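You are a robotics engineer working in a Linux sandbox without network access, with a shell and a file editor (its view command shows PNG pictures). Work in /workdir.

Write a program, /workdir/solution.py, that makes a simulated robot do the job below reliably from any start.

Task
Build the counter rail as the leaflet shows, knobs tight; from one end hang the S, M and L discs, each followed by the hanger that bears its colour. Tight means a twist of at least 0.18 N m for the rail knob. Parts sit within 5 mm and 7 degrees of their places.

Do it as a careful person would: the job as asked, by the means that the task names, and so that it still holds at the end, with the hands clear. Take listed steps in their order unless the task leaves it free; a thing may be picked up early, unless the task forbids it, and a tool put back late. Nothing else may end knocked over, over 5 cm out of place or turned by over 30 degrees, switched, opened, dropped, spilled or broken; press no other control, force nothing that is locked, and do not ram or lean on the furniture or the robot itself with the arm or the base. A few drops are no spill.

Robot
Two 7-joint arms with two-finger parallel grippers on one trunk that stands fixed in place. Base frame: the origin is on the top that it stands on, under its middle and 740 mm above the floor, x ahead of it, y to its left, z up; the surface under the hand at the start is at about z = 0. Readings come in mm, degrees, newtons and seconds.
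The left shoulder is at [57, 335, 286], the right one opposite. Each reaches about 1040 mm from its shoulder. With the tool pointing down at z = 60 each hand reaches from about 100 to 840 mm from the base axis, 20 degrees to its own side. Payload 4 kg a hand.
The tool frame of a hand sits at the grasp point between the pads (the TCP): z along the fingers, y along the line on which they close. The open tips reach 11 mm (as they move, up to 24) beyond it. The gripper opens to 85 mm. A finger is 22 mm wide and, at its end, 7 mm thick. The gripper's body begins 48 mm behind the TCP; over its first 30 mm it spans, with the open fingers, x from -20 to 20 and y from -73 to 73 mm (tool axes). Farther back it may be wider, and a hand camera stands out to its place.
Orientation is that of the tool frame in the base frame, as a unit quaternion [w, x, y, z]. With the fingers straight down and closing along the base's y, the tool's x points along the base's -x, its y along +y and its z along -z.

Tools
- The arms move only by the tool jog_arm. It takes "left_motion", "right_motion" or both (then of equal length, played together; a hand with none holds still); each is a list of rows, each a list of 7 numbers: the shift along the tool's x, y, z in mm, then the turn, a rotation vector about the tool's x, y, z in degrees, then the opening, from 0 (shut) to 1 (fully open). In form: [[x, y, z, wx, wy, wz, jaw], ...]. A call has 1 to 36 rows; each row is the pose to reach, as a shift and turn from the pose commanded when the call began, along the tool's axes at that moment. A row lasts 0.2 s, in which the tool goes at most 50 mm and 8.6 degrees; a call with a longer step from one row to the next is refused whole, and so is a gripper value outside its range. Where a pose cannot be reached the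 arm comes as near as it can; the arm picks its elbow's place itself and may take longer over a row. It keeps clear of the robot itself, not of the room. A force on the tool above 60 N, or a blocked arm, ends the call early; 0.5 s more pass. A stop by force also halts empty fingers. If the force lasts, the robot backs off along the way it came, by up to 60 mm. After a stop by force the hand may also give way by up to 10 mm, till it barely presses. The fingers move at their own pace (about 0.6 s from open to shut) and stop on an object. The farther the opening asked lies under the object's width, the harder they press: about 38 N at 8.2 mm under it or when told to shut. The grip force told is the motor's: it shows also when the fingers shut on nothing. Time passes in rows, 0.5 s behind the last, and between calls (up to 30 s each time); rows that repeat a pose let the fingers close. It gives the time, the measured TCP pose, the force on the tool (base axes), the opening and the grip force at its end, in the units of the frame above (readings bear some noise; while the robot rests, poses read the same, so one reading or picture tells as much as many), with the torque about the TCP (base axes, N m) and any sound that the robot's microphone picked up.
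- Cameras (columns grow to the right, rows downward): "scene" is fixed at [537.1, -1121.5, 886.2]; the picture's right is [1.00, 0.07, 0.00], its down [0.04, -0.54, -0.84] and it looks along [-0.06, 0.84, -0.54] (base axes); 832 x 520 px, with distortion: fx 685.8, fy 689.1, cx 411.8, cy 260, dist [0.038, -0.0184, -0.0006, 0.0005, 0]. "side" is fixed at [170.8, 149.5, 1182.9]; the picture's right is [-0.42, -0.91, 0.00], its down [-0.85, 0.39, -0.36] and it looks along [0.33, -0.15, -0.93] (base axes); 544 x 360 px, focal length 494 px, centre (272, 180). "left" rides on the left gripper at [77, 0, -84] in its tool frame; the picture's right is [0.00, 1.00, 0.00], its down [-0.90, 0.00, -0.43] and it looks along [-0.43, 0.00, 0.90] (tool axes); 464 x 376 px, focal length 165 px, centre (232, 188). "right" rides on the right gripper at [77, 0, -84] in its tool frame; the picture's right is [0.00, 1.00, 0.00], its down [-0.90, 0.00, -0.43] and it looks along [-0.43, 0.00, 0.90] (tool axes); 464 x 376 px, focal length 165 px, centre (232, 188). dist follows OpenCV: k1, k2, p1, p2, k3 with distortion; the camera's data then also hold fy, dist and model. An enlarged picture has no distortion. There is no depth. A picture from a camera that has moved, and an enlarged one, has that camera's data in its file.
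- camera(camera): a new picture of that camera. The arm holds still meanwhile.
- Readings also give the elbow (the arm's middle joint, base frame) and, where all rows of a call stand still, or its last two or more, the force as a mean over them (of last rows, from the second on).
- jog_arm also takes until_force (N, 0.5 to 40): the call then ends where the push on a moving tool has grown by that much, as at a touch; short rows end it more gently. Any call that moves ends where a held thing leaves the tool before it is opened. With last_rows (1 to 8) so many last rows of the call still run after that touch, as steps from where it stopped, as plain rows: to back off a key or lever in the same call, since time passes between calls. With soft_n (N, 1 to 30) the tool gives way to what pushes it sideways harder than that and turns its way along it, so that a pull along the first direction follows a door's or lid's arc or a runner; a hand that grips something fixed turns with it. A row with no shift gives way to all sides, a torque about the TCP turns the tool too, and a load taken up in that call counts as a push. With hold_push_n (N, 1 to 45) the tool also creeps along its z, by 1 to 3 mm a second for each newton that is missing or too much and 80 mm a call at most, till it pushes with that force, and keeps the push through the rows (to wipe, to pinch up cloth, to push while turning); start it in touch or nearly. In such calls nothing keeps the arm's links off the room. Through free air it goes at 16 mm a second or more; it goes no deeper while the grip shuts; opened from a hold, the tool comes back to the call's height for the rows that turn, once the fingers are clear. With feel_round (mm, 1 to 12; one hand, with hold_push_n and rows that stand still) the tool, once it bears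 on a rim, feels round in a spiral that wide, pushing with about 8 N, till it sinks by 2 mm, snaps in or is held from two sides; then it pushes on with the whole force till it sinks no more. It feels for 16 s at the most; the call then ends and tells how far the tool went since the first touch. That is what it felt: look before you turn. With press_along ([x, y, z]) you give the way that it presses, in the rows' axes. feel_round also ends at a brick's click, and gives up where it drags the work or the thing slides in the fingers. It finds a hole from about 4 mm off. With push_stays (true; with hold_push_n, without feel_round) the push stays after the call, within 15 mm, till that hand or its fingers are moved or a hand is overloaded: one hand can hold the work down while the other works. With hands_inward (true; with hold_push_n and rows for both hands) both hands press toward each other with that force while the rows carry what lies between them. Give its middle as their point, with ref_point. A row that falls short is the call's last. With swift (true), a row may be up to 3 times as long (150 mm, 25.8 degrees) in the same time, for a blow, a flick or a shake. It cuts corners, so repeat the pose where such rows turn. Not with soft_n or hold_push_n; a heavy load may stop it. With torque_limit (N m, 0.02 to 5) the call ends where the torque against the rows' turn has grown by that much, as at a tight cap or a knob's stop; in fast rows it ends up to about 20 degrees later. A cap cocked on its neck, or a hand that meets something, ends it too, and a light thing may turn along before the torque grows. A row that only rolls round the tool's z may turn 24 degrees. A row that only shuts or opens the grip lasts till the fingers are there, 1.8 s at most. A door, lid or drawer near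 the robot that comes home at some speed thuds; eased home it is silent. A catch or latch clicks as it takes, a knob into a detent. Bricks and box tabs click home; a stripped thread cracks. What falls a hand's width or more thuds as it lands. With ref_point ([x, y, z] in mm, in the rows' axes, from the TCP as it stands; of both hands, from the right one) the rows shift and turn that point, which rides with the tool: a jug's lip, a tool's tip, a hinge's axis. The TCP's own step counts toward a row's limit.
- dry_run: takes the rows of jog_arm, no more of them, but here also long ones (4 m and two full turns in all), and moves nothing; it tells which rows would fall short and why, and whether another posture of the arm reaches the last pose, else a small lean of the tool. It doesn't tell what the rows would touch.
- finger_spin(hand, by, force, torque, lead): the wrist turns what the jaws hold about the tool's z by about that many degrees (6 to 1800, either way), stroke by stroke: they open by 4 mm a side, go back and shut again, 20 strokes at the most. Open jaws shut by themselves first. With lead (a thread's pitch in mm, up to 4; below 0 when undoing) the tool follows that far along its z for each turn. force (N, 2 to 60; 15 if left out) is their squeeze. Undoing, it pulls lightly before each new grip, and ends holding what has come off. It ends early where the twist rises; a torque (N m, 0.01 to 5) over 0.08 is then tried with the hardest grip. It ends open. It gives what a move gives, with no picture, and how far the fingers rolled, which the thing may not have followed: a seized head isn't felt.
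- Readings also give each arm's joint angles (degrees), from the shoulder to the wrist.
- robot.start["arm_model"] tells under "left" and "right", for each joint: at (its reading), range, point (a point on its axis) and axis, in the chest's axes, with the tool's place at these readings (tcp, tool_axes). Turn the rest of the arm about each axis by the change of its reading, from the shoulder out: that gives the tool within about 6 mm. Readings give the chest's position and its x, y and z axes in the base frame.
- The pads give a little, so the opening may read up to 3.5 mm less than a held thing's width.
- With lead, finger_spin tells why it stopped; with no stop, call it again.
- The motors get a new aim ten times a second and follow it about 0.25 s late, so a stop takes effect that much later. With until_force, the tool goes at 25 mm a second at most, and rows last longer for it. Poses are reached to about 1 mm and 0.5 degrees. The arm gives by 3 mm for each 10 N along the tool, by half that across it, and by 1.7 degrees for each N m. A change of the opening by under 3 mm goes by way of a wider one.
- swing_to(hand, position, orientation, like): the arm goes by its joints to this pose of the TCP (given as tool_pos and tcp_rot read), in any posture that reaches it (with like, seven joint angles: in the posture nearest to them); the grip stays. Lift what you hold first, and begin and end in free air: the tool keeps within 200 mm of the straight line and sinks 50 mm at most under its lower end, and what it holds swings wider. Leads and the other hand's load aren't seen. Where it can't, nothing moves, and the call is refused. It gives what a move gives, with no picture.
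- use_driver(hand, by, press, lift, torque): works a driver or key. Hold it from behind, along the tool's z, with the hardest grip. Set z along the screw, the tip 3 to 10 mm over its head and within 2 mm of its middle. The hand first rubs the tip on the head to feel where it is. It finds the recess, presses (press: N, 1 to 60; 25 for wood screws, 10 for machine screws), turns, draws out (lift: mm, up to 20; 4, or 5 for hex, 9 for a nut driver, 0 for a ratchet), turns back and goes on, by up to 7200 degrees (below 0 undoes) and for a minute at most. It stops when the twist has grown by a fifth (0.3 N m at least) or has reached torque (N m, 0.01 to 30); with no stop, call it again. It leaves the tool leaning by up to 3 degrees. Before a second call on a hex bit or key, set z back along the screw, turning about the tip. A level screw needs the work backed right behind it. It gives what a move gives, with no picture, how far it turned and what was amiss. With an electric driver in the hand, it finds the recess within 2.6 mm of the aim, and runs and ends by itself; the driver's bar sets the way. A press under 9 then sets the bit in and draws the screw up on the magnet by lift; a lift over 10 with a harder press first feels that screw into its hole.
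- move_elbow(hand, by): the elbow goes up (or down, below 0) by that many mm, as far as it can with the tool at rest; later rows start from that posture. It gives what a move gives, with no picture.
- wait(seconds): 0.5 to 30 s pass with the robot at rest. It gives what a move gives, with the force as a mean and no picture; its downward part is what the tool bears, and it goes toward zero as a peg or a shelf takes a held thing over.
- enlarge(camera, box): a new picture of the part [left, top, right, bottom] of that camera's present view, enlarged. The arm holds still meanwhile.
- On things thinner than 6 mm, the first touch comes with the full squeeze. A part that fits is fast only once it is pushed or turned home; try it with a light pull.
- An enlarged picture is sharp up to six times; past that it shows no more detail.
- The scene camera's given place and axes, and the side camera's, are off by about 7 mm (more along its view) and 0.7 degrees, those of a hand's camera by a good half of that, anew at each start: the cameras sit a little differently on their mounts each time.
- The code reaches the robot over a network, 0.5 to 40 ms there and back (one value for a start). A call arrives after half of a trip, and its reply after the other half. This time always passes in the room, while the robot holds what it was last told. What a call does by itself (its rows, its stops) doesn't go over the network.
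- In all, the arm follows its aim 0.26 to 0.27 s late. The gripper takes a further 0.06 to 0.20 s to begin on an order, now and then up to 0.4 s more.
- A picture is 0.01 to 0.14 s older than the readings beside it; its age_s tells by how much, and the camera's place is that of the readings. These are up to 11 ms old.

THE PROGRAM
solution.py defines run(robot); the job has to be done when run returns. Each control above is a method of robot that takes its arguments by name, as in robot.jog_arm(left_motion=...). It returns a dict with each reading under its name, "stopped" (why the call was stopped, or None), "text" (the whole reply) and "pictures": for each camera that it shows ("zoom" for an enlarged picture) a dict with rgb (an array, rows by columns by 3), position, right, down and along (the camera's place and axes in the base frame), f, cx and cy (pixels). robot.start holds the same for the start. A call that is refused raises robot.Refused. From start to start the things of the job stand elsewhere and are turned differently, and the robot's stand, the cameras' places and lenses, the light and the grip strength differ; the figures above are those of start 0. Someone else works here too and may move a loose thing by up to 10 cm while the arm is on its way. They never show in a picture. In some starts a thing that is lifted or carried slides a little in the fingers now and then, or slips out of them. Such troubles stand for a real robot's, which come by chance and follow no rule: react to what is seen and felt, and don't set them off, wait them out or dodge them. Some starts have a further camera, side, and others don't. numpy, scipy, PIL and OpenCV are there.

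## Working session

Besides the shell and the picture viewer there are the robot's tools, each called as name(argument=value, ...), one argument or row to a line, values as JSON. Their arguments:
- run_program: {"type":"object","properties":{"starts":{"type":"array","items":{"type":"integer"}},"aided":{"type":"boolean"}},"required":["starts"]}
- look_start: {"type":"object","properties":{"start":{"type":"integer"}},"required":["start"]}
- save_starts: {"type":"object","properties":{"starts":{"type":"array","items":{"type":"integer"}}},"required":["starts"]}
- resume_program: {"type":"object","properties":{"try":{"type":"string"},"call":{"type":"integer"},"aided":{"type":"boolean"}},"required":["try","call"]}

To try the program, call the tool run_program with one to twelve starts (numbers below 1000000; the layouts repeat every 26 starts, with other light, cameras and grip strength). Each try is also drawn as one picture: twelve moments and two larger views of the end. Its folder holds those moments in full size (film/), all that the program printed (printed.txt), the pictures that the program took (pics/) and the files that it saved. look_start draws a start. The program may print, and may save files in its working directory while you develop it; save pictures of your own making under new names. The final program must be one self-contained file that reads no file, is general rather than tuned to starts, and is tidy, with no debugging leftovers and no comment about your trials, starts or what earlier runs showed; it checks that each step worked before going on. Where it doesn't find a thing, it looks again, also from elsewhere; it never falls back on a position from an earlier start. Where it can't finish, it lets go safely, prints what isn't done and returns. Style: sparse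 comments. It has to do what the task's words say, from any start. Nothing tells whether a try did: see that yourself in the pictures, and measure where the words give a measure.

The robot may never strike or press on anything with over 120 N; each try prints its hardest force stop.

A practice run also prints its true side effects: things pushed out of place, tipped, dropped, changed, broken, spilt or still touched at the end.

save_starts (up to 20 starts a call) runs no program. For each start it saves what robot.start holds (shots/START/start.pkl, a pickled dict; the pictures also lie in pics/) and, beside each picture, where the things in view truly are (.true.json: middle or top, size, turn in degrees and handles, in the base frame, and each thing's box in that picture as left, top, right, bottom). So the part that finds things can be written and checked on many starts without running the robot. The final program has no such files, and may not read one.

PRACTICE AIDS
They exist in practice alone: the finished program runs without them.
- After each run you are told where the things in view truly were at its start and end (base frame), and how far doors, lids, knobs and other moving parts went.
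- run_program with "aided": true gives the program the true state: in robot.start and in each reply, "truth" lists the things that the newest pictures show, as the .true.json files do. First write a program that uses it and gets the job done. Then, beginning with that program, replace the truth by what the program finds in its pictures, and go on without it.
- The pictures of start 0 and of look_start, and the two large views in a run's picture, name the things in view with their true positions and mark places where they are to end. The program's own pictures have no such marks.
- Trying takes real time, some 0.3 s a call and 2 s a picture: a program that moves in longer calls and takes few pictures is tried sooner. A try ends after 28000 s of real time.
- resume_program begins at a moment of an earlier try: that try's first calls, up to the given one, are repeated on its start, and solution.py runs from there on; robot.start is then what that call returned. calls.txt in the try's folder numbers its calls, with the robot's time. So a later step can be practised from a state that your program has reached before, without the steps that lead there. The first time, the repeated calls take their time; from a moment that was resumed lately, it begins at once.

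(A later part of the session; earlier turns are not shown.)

```bash
cd /workdir; wc -l src/*.py; cat mk.sh; cat src/a_base.py src/b_shapes.py
```

```text
   88 src/a_base.py
  164 src/b_shapes.py
  218 src/b_sight.py
   80 src/b_survey.py
  190 src/c_hand.py
  178 src/d_parts.py
  611 src/e_job.py
 1529 total
cd /workdir; cat src/a_base.py src/b_shapes.py src/b_sight.py src/b_survey.py src/c_hand.py src/d_parts.py src/e_job.py "$@" > solution.py; python -c "import ast;exec(open('solution.py').read())" && wc -l solution.py
"""Builds the counter rail, then hangs the size discs and the hangers on it.

The left hand mounts; the right hand gives a second view, and helps to regrasp what has been dropped.
Poses are 4x4 matrices, in mm and degrees.
"""
import collections
import contextlib
import dataclasses
import functools
import itertools

import cv2
import numpy as np
from scipy import ndimage
from scipy.spatial import cKDTree
from scipy.spatial.distance import cdist
from scipy.spatial.transform import Rotation


class Trouble(Exception):
    """A step did not go as planned."""


# Geometry

def shift(x=0.0, y=0.0, z=0.0):
    T = np.eye(4)
    T[:3, 3] = x, y, z
    return T


def turn(x=0.0, y=0.0, z=0.0):
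    T = np.eye(4)
    T[:3, :3] = Rotation.from_rotvec([x, y, z], degrees=True).as_matrix()
    return T


def placed(T, point):
    T = T.copy()
    T[:3, 3] = point
    return T


def at_height(T, z):
    return placed(T, [*T[:2, 3], z])


def aligned(a, b):
    """The least turn that takes the direction a to b."""
    return turn(*Rotation.align_vectors([b], [a])[0].as_rotvec(degrees=True))


def nudged(T, step):
    """T shifted and turned about its own origin, along the base's axes."""
    return placed(turn(*step[3:]) @ T, T[:3, 3] + step[:3])


def between(A, B):
    """The step that nudges A to B."""
    return np.r_[B[:3, 3] - A[:3, 3], Rotation.from_matrix(B[:3, :3] @ A[:3, :3].T).as_rotvec(degrees=True)]


def apply(T, points):
    return np.asarray(points, float) @ T[:3, :3].T + T[:3, 3]


def unit(v):
    return v / np.maximum(np.linalg.norm(v, axis=-1, keepdims=True), 1e-9)


def angle(a, b):
    return np.degrees(np.arccos(np.clip(unit(a) @ unit(b), -1, 1)))


def wrap(degrees):
    return (degrees + 180) % 360 - 180


def heading(T):
    return np.degrees(np.arctan2(T[1, 0] - T[0, 1], T[0, 0] + T[1, 1]))


def down(yaw):
    return turn(z=yaw) @ turn(y=180)


inv, norm = np.linalg.inv, np.linalg.norm
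UP = np.array([0, 0, 1.0])


# Shapes

def skin(rings, hollow=False):
    """Samples the edges of a surface given as rings of points: (point, two facet normals, length) per row."""
    rings = np.asarray(rings, float)
    ahead = np.roll(rings, -1, 1)
    facets = unit(np.cross(ahead[:-1] - rings[1:], ahead[1:] - rings[:-1])) * (-1 if hollow else 1)
    middles = rings.mean(1)
    caps = [np.broadcast_to(unit(middles[a] - middles[b]), rings[:1].shape) for a, b in ((0, 1), (-1, -2))]
    capped = np.concatenate([caps[0], facets, caps[1]])
    edges = [(rings, ahead, capped[:-1], capped[1:]), (rings[:-1], rings[1:], np.roll(facets, 1, 1), facets)]
    a, b, n1, n2 = (np.vstack([edge[k].reshape(-1, 3) for edge in edges]) for k in range(4))
    length = norm(b - a, axis=1)
    counts = np.maximum(np.ceil(length / np.clip(length / 25, 2.5, 15)), 1).astype(int)
    row = np.repeat(np.arange(len(a)), counts)
    t = np.concatenate([(np.arange(n) + 0.5) / n for n in counts])[:, None]
    return np.c_[a[row] + (b - a)[row] * t, n1[row], n2[row], (length / counts)[row]]


def prism(outline, low, high, frame=np.eye(4), hollow=False):
    return skin([apply(frame, [(x, y, z) for x, y in outline]) for z in (low, high)], hollow)


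def arc(radius, first=0, last=345, count=24):
    a = np.radians(np.linspace(first, last, count))
    return radius * np.c_[np.cos(a), np.sin(a)]


def oblong(x, y):
    return [(x, y), (-x, y), (-x, -y), (x, -y)]


def lathe(profile):
    return skin([[(x, y, z) for x, y in arc(radius, 0, 350, 36)] for radius, z in profile])


def dense(line, step=5):
    line = np.asarray(line, float)
    return np.vstack([np.linspace(a, b, int(np.ceil(norm(b - a) / step)), endpoint=False) for a, b in zip(line, line[1:])] + [line[-1:]])


def wire(line, radius=3):
    along = unit(np.gradient(line, axis=0))
    across = np.cross(along, [1, 0, 0])
    return skin([p + np.outer(arc(radius, 0, 330, 12)[:, 0], [1, 0, 0]) + np.outer(arc(radius, 0, 330, 12)[:, 1], a) for p, a in zip(line, across)])


def grid(*axes):
    return np.array(list(itertools.product(*axes)), float)


FACING_X = turn(z=90) @ turn(x=90)
SOCKETS, NOTCHES = (-190, 190), (-125, -75, -25, 25, 75, 125)


class Shape:
    """`skins` are (ink, edges), fitted to pictures. `marks` are (ink, points, weight), for the search.
    `close_ups` are (point, size in mm) that are worth a picture. `twins` are lists of poses that look much the same
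    from afar. `core` are the middles of 3 mm balls that hide what is behind them."""

    def __init__(self, skins, marks, close_ups, twins=(), core=np.zeros((0, 3))):
        self.skins, self.marks, self.close_ups, self.twins, self.core = skins, marks, close_ups, twins, core
        points = np.vstack([edges[:, :3] for _, edges in skins] + [marks[0][1]])
        self.points = points[np.unique(np.round(points / 3), axis=0, return_index=True)[1]]

    def hides(self, points, eye):
        way = unit(eye - points)
        ahead = way @ self.core.T - (way * points).sum(1)[:, None]
        return ((ahead > 5) & (cdist(points, self.core, 'sqeuclidean') - ahead ** 2 < 2.8 ** 2)).any(1)


def foot_shape():
    frames = [prism(oblong(half, half), 40.9, 41, shift(x), hollow) for x in SOCKETS for half, hollow in ((14.1, False), (9.1, True))]
    rim = np.vstack([grid(range(-200, 201, 25), (-67, 67), [41]), grid((-230, 230), (-40, 0, 40), [41])])
    return Shape([('bright', np.vstack(frames))],
                 [('wood', grid(range(-210, 211, 30), (-45, -22, 22, 45), [41]), 1), ('wood', rim, -1)],
                 [((x, 0, 41), 80) for x in SOCKETS])


def upright_shape():
    body = np.vstack([prism(oblong(8, 8), -180, 0), prism(arc(3), 0, 31)])
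    body[:, 9] *= np.where(body[:, 2] > -1, 4, 1)
    ends = [flip @ shift(z=z) for flip in (np.eye(4), shift(z=-165) @ turn(x=180)) for z in (0, -8, 8, -16, 16, -24, 24, -32, 32)]
    return Shape([('any', body)],
                 [('metal', grid([0], [0], range(-175, 31, 10)), 1), ('plumb', grid((-7, 7), (-7, 7), range(-150, 0, 15)), 2)],
                 [((0, 0, 8), 70), ((0, 0, -120), 170)],
                 [[turn(z=a) for a in (0, 30, 60)], ends])


def bar_shape():
    top = [(x + dx, z) for x in NOTCHES[::-1] for dx, z in ((6.5, 10), (4, 7.5), (4, 3), (-4, 3), (-4, 7.5), (-6.5, 10))]
    pieces = [prism([(-180, -10), (180, -10), (180, 10), *top, (-180, 10)], -4, 4, turn(x=90))]
    pieces += [prism(arc(11), -10, 10, shift(x)) for x in SOCKETS] + [prism(arc(3.9), 9.9, 10, shift(x), True) for x in SOCKETS]
    body = np.vstack(pieces)
    body[:, 9] *= np.where(body[:, 9] < 5, 2, 0.5)
    marks = np.vstack([grid(range(-180, 181, 10), [0], [8]), grid((-197, -190, 190, 197), (-7, 7), [8])])
    return Shape([('any', body)], [('metal', marks, 1)], [((-150, 0, 5), 140), ((0, 0, 5), 170), ((150, 0, 5), 140)],
                 [[shift(z=z) @ turn(x=a) @ shift(z=-z) for a in range(0, 360, 30) for z in (0, 8, -8)],
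                  [shift(x) @ turn(x=a) for x in (0, -7, 7, -14, 14, -50, 50) for a in (0, 180)]])


def knob_shape():
    profile = [(8.5, -14), (10.9, -11.6), (12.5, -9), (13.5, -5.5), (14, -2), (13.9, 2.5), (12.5, 6.8), (10, 10.5), (7.2, 12.7), (4, 14)]
    ring = np.c_[arc(24, 0, 315, 8), np.zeros(8)]
    return Shape([('dark', lathe(0.985 * np.array(profile)))], [('dark', grid((-7, 7), (-7, 7), (-5, 5)), 1), ('dark', ring, -1)], [((0, 0, 0), 60)])


def disc_shape(colour):
    outline = [*arc(38, -78, 258, 56), (-4.5, -30), (-4.5, 6), (4.5, 6), (4.5, -30)]
    face = np.vstack([arc(33, -60, 240, 16), arc(20, -45, 225, 8)])
    return Shape([(colour, prism(outline, -2, 2, FACING_X))], [(colour, np.c_[np.zeros(24), face], 1)], [((0, 0, 0), 125)],
                 [[turn(x=a) for a in range(0, 360, 15)]])


def hanger_outline(span):
    return [(0, -65.5), (0.45 * span, -75.5), (span - 5, -102.5), (span, -113.5), (span - 7, -124.5), (0, -124.5)]


def hanger_shape(colour, span):
    half = hanger_outline(span)
    loop = half + [(-y, z) for y, z in half[-2::-1]]
    lines = [dense([(0, y, z) for y, z in line], step) for line, step in ((loop, 8), ([(0, -42), (0, -30.5), *arc(20, -30, 205, 20)], 4))]
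    return Shape([('blue', np.vstack([wire(line) for line in lines])), (colour, prism(oblong(7, 7), -61.5, -43.5))],
                 [('blue', np.vstack(lines)[::2], 1), (colour, grid((-4, 4), (-4, 4), (-57, -48)), 0.8)],
                 [((0, 0, -20), 120), ((0, 0, -65), 320)],
                 [[np.eye(4), turn(z=180)]],
                 np.vstack([dense(line, 3) for line in lines] + [grid((-4, 0, 4), (-4, 0, 4), range(-58, -45, 4))]))


FOOT, UPRIGHT, BAR, KNOB = foot_shape(), upright_shape(), bar_shape(), knob_shape()


def fingertips(width):
    return np.interp(width, [0, 28, 52, 70, 85], [24, 23.5, 21, 17, 11])


def gripper(width):
    """Boxes (low corner, high corner) that hold the hand, in the tool frame."""
    gap, tip = width / 2, fingertips(width)
    finger = [((-11, gap, tip - 38), (11, gap + 7.5, tip)), ((-13, gap + 6, tip - 38), (13, gap + 15, tip - 18)),
              ((-18, gap * 0.8 + 2, tip - 56), (18, gap * 0.8 + 38, tip - 38)), ((-19, gap * 0.4 + 4, -55), (19, gap * 0.4 + 56, tip - 56))]
    finger += [((a[0], -b[1], a[2]), (b[0], -a[1], b[2])) for a, b in finger]
    return np.array(finger + [((-20, -68, -80), (20, 68, -50)), ((-42, -46, -330), (42, 46, -80)), ((42, -24, -135), (98, 24, -88))])


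def block(low, high, step=7):
    return grid(*[np.linspace(a, b, int((b - a) / step) + 2) for a, b in zip(low, high)])


@functools.cache
def hand_points(width):
    return np.vstack([block(low, high, max(7, min(high - low) / 4)) for low, high in gripper(width)])


def inside(boxes, points, margin):
    low, high = boxes[:, 0] - margin, boxes[:, 1] + margin
    near = points[((points > low.min(0)) & (points < high.max(0))).all(1), None]
    return ((near > low) & (near < high)).all(2).any()


def corners(boxes):
    return boxes[:, list(itertools.product((0, 1), repeat=3)), range(3)].reshape(-1, 3)
```

```bash
cd /workdir; cat src/c_hand.py src/d_parts.py
```

```text
# Hands

CAMERA = shift(77, 0, -84) @ turn(y=-25.5) @ turn(z=90)
FOCAL, UPPER_ARM, FOREARM, WRIST, REACH = 165.3, 420, 314, 309.5, 708
ROWS = 21


class Hand:
    def __init__(self, robot, name, readings):
        self.robot, self.name, self.readings = robot, name, readings
        self.side = 1 if name == 'left' else -1
        self.shoulder = np.array(readings['chest position']) + [60, 330 * self.side, 0]
        self.aim, self.jaw, self.posture = self.pose(), 85.0, self.read('joint angles')
        self.mount, self.other, self.holds = np.eye(4), None, None
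        grey_palm = readings['pictures'][name]['rgb'][325:372, 195:270].mean((0, 1))
        self.balance = grey_palm.mean() / grey_palm

    def read(self, what):
        return np.array(self.readings[f'{self.name}_{what}'], float)

    def pose(self):
        T = shift(*self.read('tool_pos'))
        T[:3, :3] = Rotation.from_quat(np.roll(self.read('tcp_rot'), -1)).as_matrix()
        return T

    def call(self, control, **arguments):
        try:
            reply = getattr(self.robot, control)(**arguments)
        except self.robot.Refused as refusal:
            raise Trouble(f'{control} was refused: {refusal}')
        self.readings.update(reply)
        return reply

    def bearing(self, T):
        x, y, _ = T[:3, 3] - self.shoulder
        return np.degrees(np.arctan2(y, x))

    def forearm(self, T):
        """The places of the elbow, if it is up, and of the wrist."""
        wrist = apply(T, [0, 0, -WRIST])
        length, way = norm(wrist - self.shoulder), unit(wrist - self.shoulder)
        along = (length ** 2 + UPPER_ARM ** 2 - FOREARM ** 2) / (2 * length)
        return self.shoulder + along * way + np.sqrt(max(UPPER_ARM ** 2 - along ** 2, 0)) * unit(UP - way * way[2]), wrist

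    def wrist_angles(self, T):
        """The twist of the forearm, the bend of the wrist and the roll of the hand."""
        elbow, wrist = self.forearm(T)
        x, y, z = unit(wrist - elbow) @ T[:3, :3]
        twist = angle(np.cross(UP, wrist - self.shoulder), np.cross(wrist - elbow, T[:3, 2]))
        return twist, np.degrees(np.arccos(z)), np.degrees(np.arctan2(y, x))

    def overbent(self, T):
        return max(abs(self.wrist_angles(T)[1] - 66) - 51, 0)

    def strain(self, T):
        """How awkward the pose is; infinite where it is out of reach."""
        if not 250 < norm(apply(T, [0, 0, -WRIST]) - self.shoulder) < REACH + 0.1 or norm((self.drawn_in(T) - T)[:3, 3]) > 5:
            return np.inf
        twist, bend, roll = np.abs(self.wrist_angles(T))
        if twist > 125 or not 15 < bend < 117 or roll > 168:
            return np.inf
        return 0.05 * roll + max(roll - 130, 0) + max(bend - 100, 32 - bend, 0) + max(twist - 80, 0) / 2

    def drawn_in(self, T):
        """T, moved level until it is in reach, with the elbow ahead of the shoulder, and clear of the other shoulder."""
        arm, off = apply(T, [0, 0, -WRIST]) - self.shoulder, apply(T, [0, 0, -60]) - self.other.shoulder
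        least, most = np.sqrt(np.maximum([FOREARM ** 2 - (UPPER_ARM - arm[2]) ** 2, REACH ** 2 - arm[2] ** 2], 0))
        excess = norm(arm[:2]) - min(max(norm(arm[:2]), least + 40), most)
        lack = np.interp(off[2], [-80, -45, 0], [124, 131, 136]) - norm(off[:2])
        return shift(*unit(off[:2]) * max(lack, 0) - unit(arm[:2]) * excess) @ T

    def path(self, start, goal, speed, spin, unwind=False):
        """Poses 0.2 s apart, kept within reach. With `unwind` the hand rolls the way round that the wrist has room for."""
        goal = self.drawn_in(goal)
        yaw0, yaw1 = heading(start @ turn(y=180)), heading(goal @ turn(y=180))
        yaw = wrap(yaw1 - yaw0)
        if unwind:
            yaws = yaw + np.array([0, -360, 360])
            roll = -self.side * self.read('joint angles')[6] if start is self.aim else self.wrist_angles(start)[2]
            rolls = roll + yaws - wrap(self.bearing(goal) - self.bearing(start))
            rolls += wrap(self.wrist_angles(goal)[2] - rolls)
            yaw = yaws[np.argmin(abs(yaws) + 100 * np.maximum(abs(rolls) - 176, 0))]
        way = goal[:3, 3] - start[:3, 3]

        def leaning(along):
            """The hand's lean either turns along with its yaw, or keeps its direction."""
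            def yawed(T, by):
                return turn(z=by) @ T if along else T @ turn(z=-by)
            lean = between(yawed(start, -yaw0), yawed(goal, -yaw1))[3:]
            rows = int(np.ceil(5 * max(norm(way) / speed, (norm(lean) + abs(yaw)) / spin, 0.1)))
            return [self.drawn_in(placed(yawed(turn(*lean * t) @ yawed(start, -yaw0), yaw0 + yaw * t), start[:3, 3] + way * t))
                    for t in np.arange(1, rows + 1) / rows]

        return leaning(True) if abs(yaw) < 20 else min(map(leaning, (True, False)), key=lambda poses: max(map(self.overbent, poses[::3])))

    def play(self, poses, **options):
        """Runs through the poses; tells whether a touch ended that early."""
        while poses:
            part, poses = poses[:ROWS], poses[ROWS:]
            rows = [[*between(np.eye(4), inv(self.aim) @ T).tolist(), self.jaw / 85] for T in part]
            reply = self.call('jog_arm', **{f'{self.name}_motion': rows}, **options)
            start, self.aim, now = self.aim, part[-1], self.pose()
            touched = 'as much as was asked' in (reply['stopped'] or '')
            short = 'out of reach' in reply['text'] and norm(between(self.aim, now)) > 2
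            if touched:
                line = [nudged(A, between(A, B) * t) for A, B in zip([start] + part, part) for t in np.linspace(0, 1, 9)]
                self.aim = min(line, key=lambda T: norm(between(T, now) * [1, 1, 1, 2, 2, 2]))
            elif short or reply['stopped'] or 'hold_push_n' in options:
                self.aim = now
            if self.holds and abs(self.width() - self.holds) > 0.3 * self.holds + 0.8:
                raise Trouble('the part slipped in the fingers')
            if short or (reply['stopped'] and not touched):
                raise Trouble(reply['stopped'] or next(line for line in reply['text'].splitlines() if 'out of reach' in line))
            if touched:
                return True
        return False

    def move(self, goal, speed=60, spin=38, **options):
        return self.play(self.path(self.aim, goal, speed, spin), **options)

    def way(self, start, goal):
        """The poses of a move through free air."""
        return self.path(start, goal, 110 if self.holds else 180, 38, True)

    def glide(self, poses, **options):
        """Like play, in free air: the elbow is put up again whenever it has sunk."""
        for first in range(0, len(poses), ROWS):
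            if self.play(poses[first:first + ROWS], **options):
                return True
            if self.read('elbow')[2] < self.forearm(self.aim)[0][2] - 30:
                self.call('move_elbow', hand=self.name, by=400)
        return False

    def travel(self, goal):
        self.glide(self.way(self.aim, goal))

    def tangled(self):
        turning, lifting, _, _, twist, bend, _ = self.read('joint angles')
        return lifting < 0 or bend < 0 or abs(turning) > 150 or abs(twist) > 150

    def points(self, T):
        """Points on the hand and the arm."""
        elbow, wrist = self.forearm(T)
        arm = dense([(self.shoulder + elbow) / 2, elbow, wrist], 30)[:, None] + 26 * grid((-1, 1), (-1, 1), (-1, 1))
        return np.vstack([apply(T, hand_points(round(self.holds or self.jaw))), *arm])

    def touch(self, goal, force, speed=12):
        return self.move(goal, speed, 10, until_force=force)

    def rest(self):
        self.play([self.aim] * 2)

    def swing(self, goal, like=None):
        """Goes by the joints. Going to the aim itself undoes the drift that stops leave between it and the robot's."""
        like = self.read('joint angles') if like is None else like
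        quaternion = np.roll(Rotation.from_matrix(goal[:3, :3]).as_quat(), 1)
        self.call('swing_to', hand=self.name, position=goal[:3, 3].tolist(), orientation=quaternion.tolist(), like=like.tolist())
        self.aim = goal

    def open(self, width):
        self.holds, self.jaw = None, min(width, 85)
        self.play([self.aim] * 4)

    def grip(self, width):
        self.jaw = 0.0
        self.play([self.aim] * 5)
        if abs(self.width() - width) > 0.12 * width + 1:
            raise Trouble(f'the fingers closed to {self.width()} mm, not to {width}')
        self.holds = width

    def width(self):
        return float(self.read('gripper_width'))

    def faces(self, point):
        x, y, z = apply(inv(self.pose() @ CAMERA), point)
        return abs(x) < 1.45 * z and abs(y) < 1.15 * z

    def look(self, point=None, size=None):
        """A picture, enlarged to show `size` mm round the point if that is given."""
        if point is None:
            picture = self.call('camera', camera=self.name)['pictures'][self.name]
        else:
            x, y, z = apply(inv(self.pose() @ CAMERA @ self.mount), point)
            z = max(z, 20)
            half = np.clip(FOCAL * size / z / 2, 31.4, 187) * np.array([464 / 376, 1])
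            middle = np.clip(np.array([232, 188]) + FOCAL * np.array([x, y]) / z, half, [464, 376] - half)
            picture = self.call('enlarge', camera=self.name, box=[*(middle - half).tolist(), *(middle + half).tolist()])['pictures']['zoom']
        return View(picture, (self, self.other), self)


# Parts

@dataclasses.dataclass(eq=False)
class Grasp:
    tool: np.ndarray
    width: float
    gap: float
    cost: float = 0


def pinches(frame, width, room, depths, leans=(0,), cost=0):
    """Grasps that close along the frame's y and come in along its z, leaned about y. The tips pass its origin by one of
    the `depths`, the first for choice."""
    return [Grasp(frame @ turn(y=lean) @ turn(z=flip) @ shift(z=depth - fingertips(width)), width, min(width + room, 85),
                  cost + abs(lean) + 3 * (depths[0] - depth))
            for depth in depths for lean in leans for flip in (0, 180)]


def corner_pinches(frame, width, room, depths, leans, cost=0):
    """Like pinches, for a flat thing: the lowest corner of the leaning pads passes the origin by one of the `depths`."""
    return [grasp for depth in depths for lean in leans
            for grasp in pinches(frame @ shift(-2 * np.sign(lean), 0, depth) @ turn(y=lean) @ shift(11 * np.sign(lean)), width, room, [0],
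                                 cost=cost + abs(lean) + 3 * (depths[0] - depth))]


def agree(first, second):
    """Whether two hands can come to and leave one part with these grasps."""
    if angle(first.tool[:3, 2], second.tool[:3, 2]) < 55:
        return False
    for mover, holder in ((first, second), (second, first)):
        points = apply(inv(mover.tool) @ holder.tool, hand_points(round(holder.width)))
        if any(inside(gripper(mover.gap), points + back * UP, 9) for back in (0, 20, 45)):
            return False
    return True


class Part:
    """`grasps` serve for mounting, `spare` only for picking up and handing over. Heights are above the table: `stowed`
    in the kit, `seated` on the rail. `turns` are the yaws that look alike. `sure` is the support that proves a pose."""
    turns, swings, holder, sure = (0, 180), (-16, -7, 7, 16), np.zeros((0, 3)), 0.33

    def __init__(self, name, station):
        self.name, self.station = name, station
        self.pose = self.hand = self.held = self.grasp = None
        self.failed = []
        self.grasps, self.spare = ([dataclasses.replace(grasp, tool=turn(z=yaw) @ grasp.tool) for grasp in grasps for yaw in self.turns]
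                                   for grasps in (self.grasps, self.spare))

    def approach(self):
        """The way to the seat, as poses relative to it."""
        return [shift(z=self.entry)]

    def admits(self, grasp):
        points = apply(inv(grasp.tool), self.shape.points)
        return not any(inside(gripper(grasp.gap), points + back * UP, 0) for back in (0, 20, 45))


class Upright(Part):
    shape, turns, sure = UPRIGHT, (0, 90, 180, 270), 0.5
    stowed, seated, lift, entry, push, play = 191, 195, 40, 38, 10, 3
    holder = block((-18, -18, -180), (18, 18, -155))
    grasps = (pinches(shift(z=-15) @ down(0), 16, 26, [14.5]) + pinches(shift(z=-30) @ down(0), 16, 20, [8], (15, 30), 10)
              + sum((pinches(shift(z=z) @ down(0), 16, 20, (12, -1, -3), (45, 55), 10 + abs(z + 85) / 3) for z in (-85, -50)), []))
    spare = sum((corner_pinches(shift(z=z) @ turn(y=90), 16, 20, (12, 7, 4), range(-40, 41, 20), abs(z + 88)) for z in range(-13, -170, -25)), [])


class Bar(Part):
    shape, sure = BAR, 0.53
    stowed, seated, lift, entry, push, play = 29, 205, 36, 38, 4, 3
    holder = np.vstack([block((x - 7, -24, -18), (x + 7, 24, -4)) for x in (-97, 97)])
    grasps = sum((pinches(shift(x) @ down(0), 8, 26, (14, 9, 5), (0, -20, 20), abs(x)) for x in (0, -30, 30)), [])
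    spare = sum((corner_pinches(shift(x) @ turn(x=roll), width, 20, (14, 9, 5), range(-40, 41, 20), abs(x))
                 for x in (0, -30, 30, -55, 55) for roll, width in ((0, 8), (90, 20), (180, 8))), [])


class Knob(Part):
    shape, turns, swings, sure = KNOB, range(0, 360, 20), (), 0.45
    stowed, seated, lift, entry, push, play = 25, 229, 30, 19, 4, 8.5
    grasps = pinches(down(0), 27.6, 20, [9])
    spare = sum((pinches(turn(y=lean) @ down(roll), 27.6, 20, [8 if lean < 30 else 3], cost=lean ** 2 / 100 + 4 * abs(roll))
                 for lean in range(8, 180, 8) for roll in (0, -45, 45, 90)), [])


class Disc(Part):
    stowed, seated, lift, entry, push, play = 48, 202, 50, 60, 4, 8
    holder = block((-10, -26, -37), (10, 26, -15))
    grasps = sum((pinches(turn(x=a) @ shift(z=23) @ down(90), 4, 17, (13.5, 2), cost=a) for a in (0, 6, 12, 20, 30, 40, 55)), [])
    spare = (sum((pinches(turn(x=a) @ shift(z=23) @ down(90), 4, 17, (13.5, 2)) for a in range(70, 146, 15)), [])
             + sum((corner_pinches(turn(x=a) @ turn(y=90), 76, 9, (6, 2.2, 1.2, 0.2), range(-42, 43, 14), 20 + abs(a) / 3) for a in range(-60, 61, 15)), []))

    def __init__(self, colour):
        super().__init__(f'{colour} disc', None)
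        self.colour, self.shape = colour, disc_shape(colour)


class Hanger(Part):
    turns, sure = (0,), 0.47
    stowed, seated, lift, entry, push, play = 138.5, 191.5, 70, 13.5, 3, 3
    holder = np.vstack([block((-11, y - 8, -127), (11, y + 8, -75)) for y in (-80, 80)])
    grasps = sum((pinches(shift(0, 24.6, 7) @ turn(x=-26) @ down(90), 6, 22, [13.5], [lean], 3 * abs(lean)) for lean in (0, -7, 7)), [])

    def __init__(self, colour, span, station):
        self.shape = hanger_shape(colour, span)
        self.spare = sum((corner_pinches(shift(z=-51) @ turn(z=yaw) @ turn(y=90), 14, 18, (10, 6, 4), range(-36, 37, 18)) for yaw in (0, 90, 180, 270)), [])
        outline = np.array([(0, y, z) for y, z in hanger_outline(span)])
        bottom = [outline[[4, 5]], outline[4] * [[1, 1, 1], [1, 0.6, 1]], outline[4] * [[1, -1, 1], [1, 1, 1]]]
        for a, b in (outline[[0, 1]], outline[[1, 2]], *bottom):
            wire_frame = shift(*(a + b) / 2) @ aligned([0, 1, 0], b - a) @ turn(z=90)
            for side, roll in itertools.product((0, 180), range(0, 360, 30)):
                self.spare += corner_pinches(turn(z=side) @ wire_frame @ turn(x=roll), 6, 16, (10, 2.8, 1.3), range(-36, 37, 18), 10 + abs(a + b)[1] / 4)
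        super().__init__(f'{colour} hanger', station)

    def approach(self):
        """The hanger's arm dives under the bar, then the hook swings over it."""
        way = ((45, 208, 0), (90, 203, 20), (92, 170, 35), (52, 126, 38), (19, 82, 35), (3.8, 54.5, 30), (-0.5, 32.3, 25), (1, 17.5, 12), (1, self.entry, 0))
        return [shift(0, y, z) @ turn(x=tilt) for y, z, tilt in way]


LETTERS = {'S': [(6.5, 28), (0, 31), (-7.5, 26), (-4, 22.5), (4, 21), (7.5, 17), (0, 12), (-7.5, 15)],
           'M': [(-8, 12), (-8, 31), (0, 18.5), (8, 31), (8, 12)], 'L': [(-6.5, 31), (-6.5, 12.3), (8, 12.3)]}


def letter_merits(disc, views):
    """For each letter, how much its strokes stand out from the disc's colour."""
    merits = dict.fromkeys(LETTERS, 0)
    for view in views:
        eye = unit(apply(inv(disc.pose), view.frame()[:3, 3]))
        for letter, strokes in LETTERS.items():
            points = [apply(disc.pose, np.c_[np.full(len(p), 2), p] * [np.sign(eye[0]), np.sign(eye[0]), 1])
                      for p in (grid(range(-12, 13, 2), range(12, 34, 2)), dense(strokes, 1))]
            if view.sees(points[0]).all():
                face, stroke = (sample(view.ink(disc.colour), view.project(p[None])).mean() for p in points)
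                merits[letter] += abs(eye[0]) * face * (face - stroke)
    return merits


def knob_poses(pose, views):
    """The knob standing upright, and with its underside where a dark hole shows best in an even, paler ring."""
    ways = unit(np.random.default_rng(0).normal(size=(5000, 3)))
    across, middles, merits = unit(np.cross(ways, UP)), pose[:3, 3] + 13.8 * ways, np.zeros(len(ways))
    circles = arc(1, 0, 315, 8) @ np.stack([across, np.cross(ways, across)], 1)
    for view in views:
        hole, ring = (sample(np.log(view.rgb().sum(2)), view.project(middles[:, None] + radius * circles)) for radius in (1.5, 5.8))
        facing = ramp(ways @ unit(view.frame()[:3, 3] - pose[:3, 3]), 0.1, 0.3) * view.sees(middles)
        merits += facing * np.clip(ring.min(1) - hole.max(1) - np.ptp(ring, axis=1) / 2, 0, 0.3)
    undersides = [-UP, ways[merits > 0.7 * merits.max()].mean(0)] if merits.max() > 0.03 else [-UP]
    return [placed(aligned(-UP, way), pose[:3, 3]) for way in undersides]


# Room

BOARD, FOOT_TOP = 11, 41
FOOT_BLOCK = block((-220, -55, FOOT_TOP - 14), (220, 55, FOOT_TOP), 14)
LEAFLET = np.array([(x, 140 + z / 2, z) for x, z in grid(range(-290, 291, 20), range(0, 271, 15))])


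class Room:
    """What a hand, its arm and its load have to keep clear of."""

    def __init__(self, hand, foot, points):
        self.hand, self.to_foot, self.points, self.tree = hand, inv(foot), points, cKDTree(points)

    def ground(self, points):
        x, y, _ = apply(self.to_foot, points).T
        return np.where((abs(x) < 220) & (abs(y) < 55), FOOT_TOP, BOARD * ((abs(x) < 420) & (abs(y + 20) < 160))) - self.to_foot[2, 3]

    def near(self, points, margin):
        return margin > 0 and np.isfinite(self.tree.query(points, distance_upper_bound=margin)[0]).any()

    def free(self, tool, jaw, margin, load=np.zeros((0, 3))):
        boxes = gripper(jaw)
        outline, (elbow, wrist) = apply(tool, np.vstack([corners(boxes), load])), self.hand.forearm(tool)
        off_table = abs(apply(self.to_foot, np.vstack([outline, wrist]))[:, 0]).max() > 630
        at_trunk = norm(np.linspace(tool[:3, 3], wrist, 5)[:, :2], axis=1).min() < 130
        return not (off_table or at_trunk or (outline[:, 2] - self.ground(outline)).min() < margin or self.near(apply(tool, load), margin)
                    or inside(boxes, apply(inv(tool), self.points), margin) or self.near(dense([self.hand.shoulder, elbow, wrist], 40), 55))
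```

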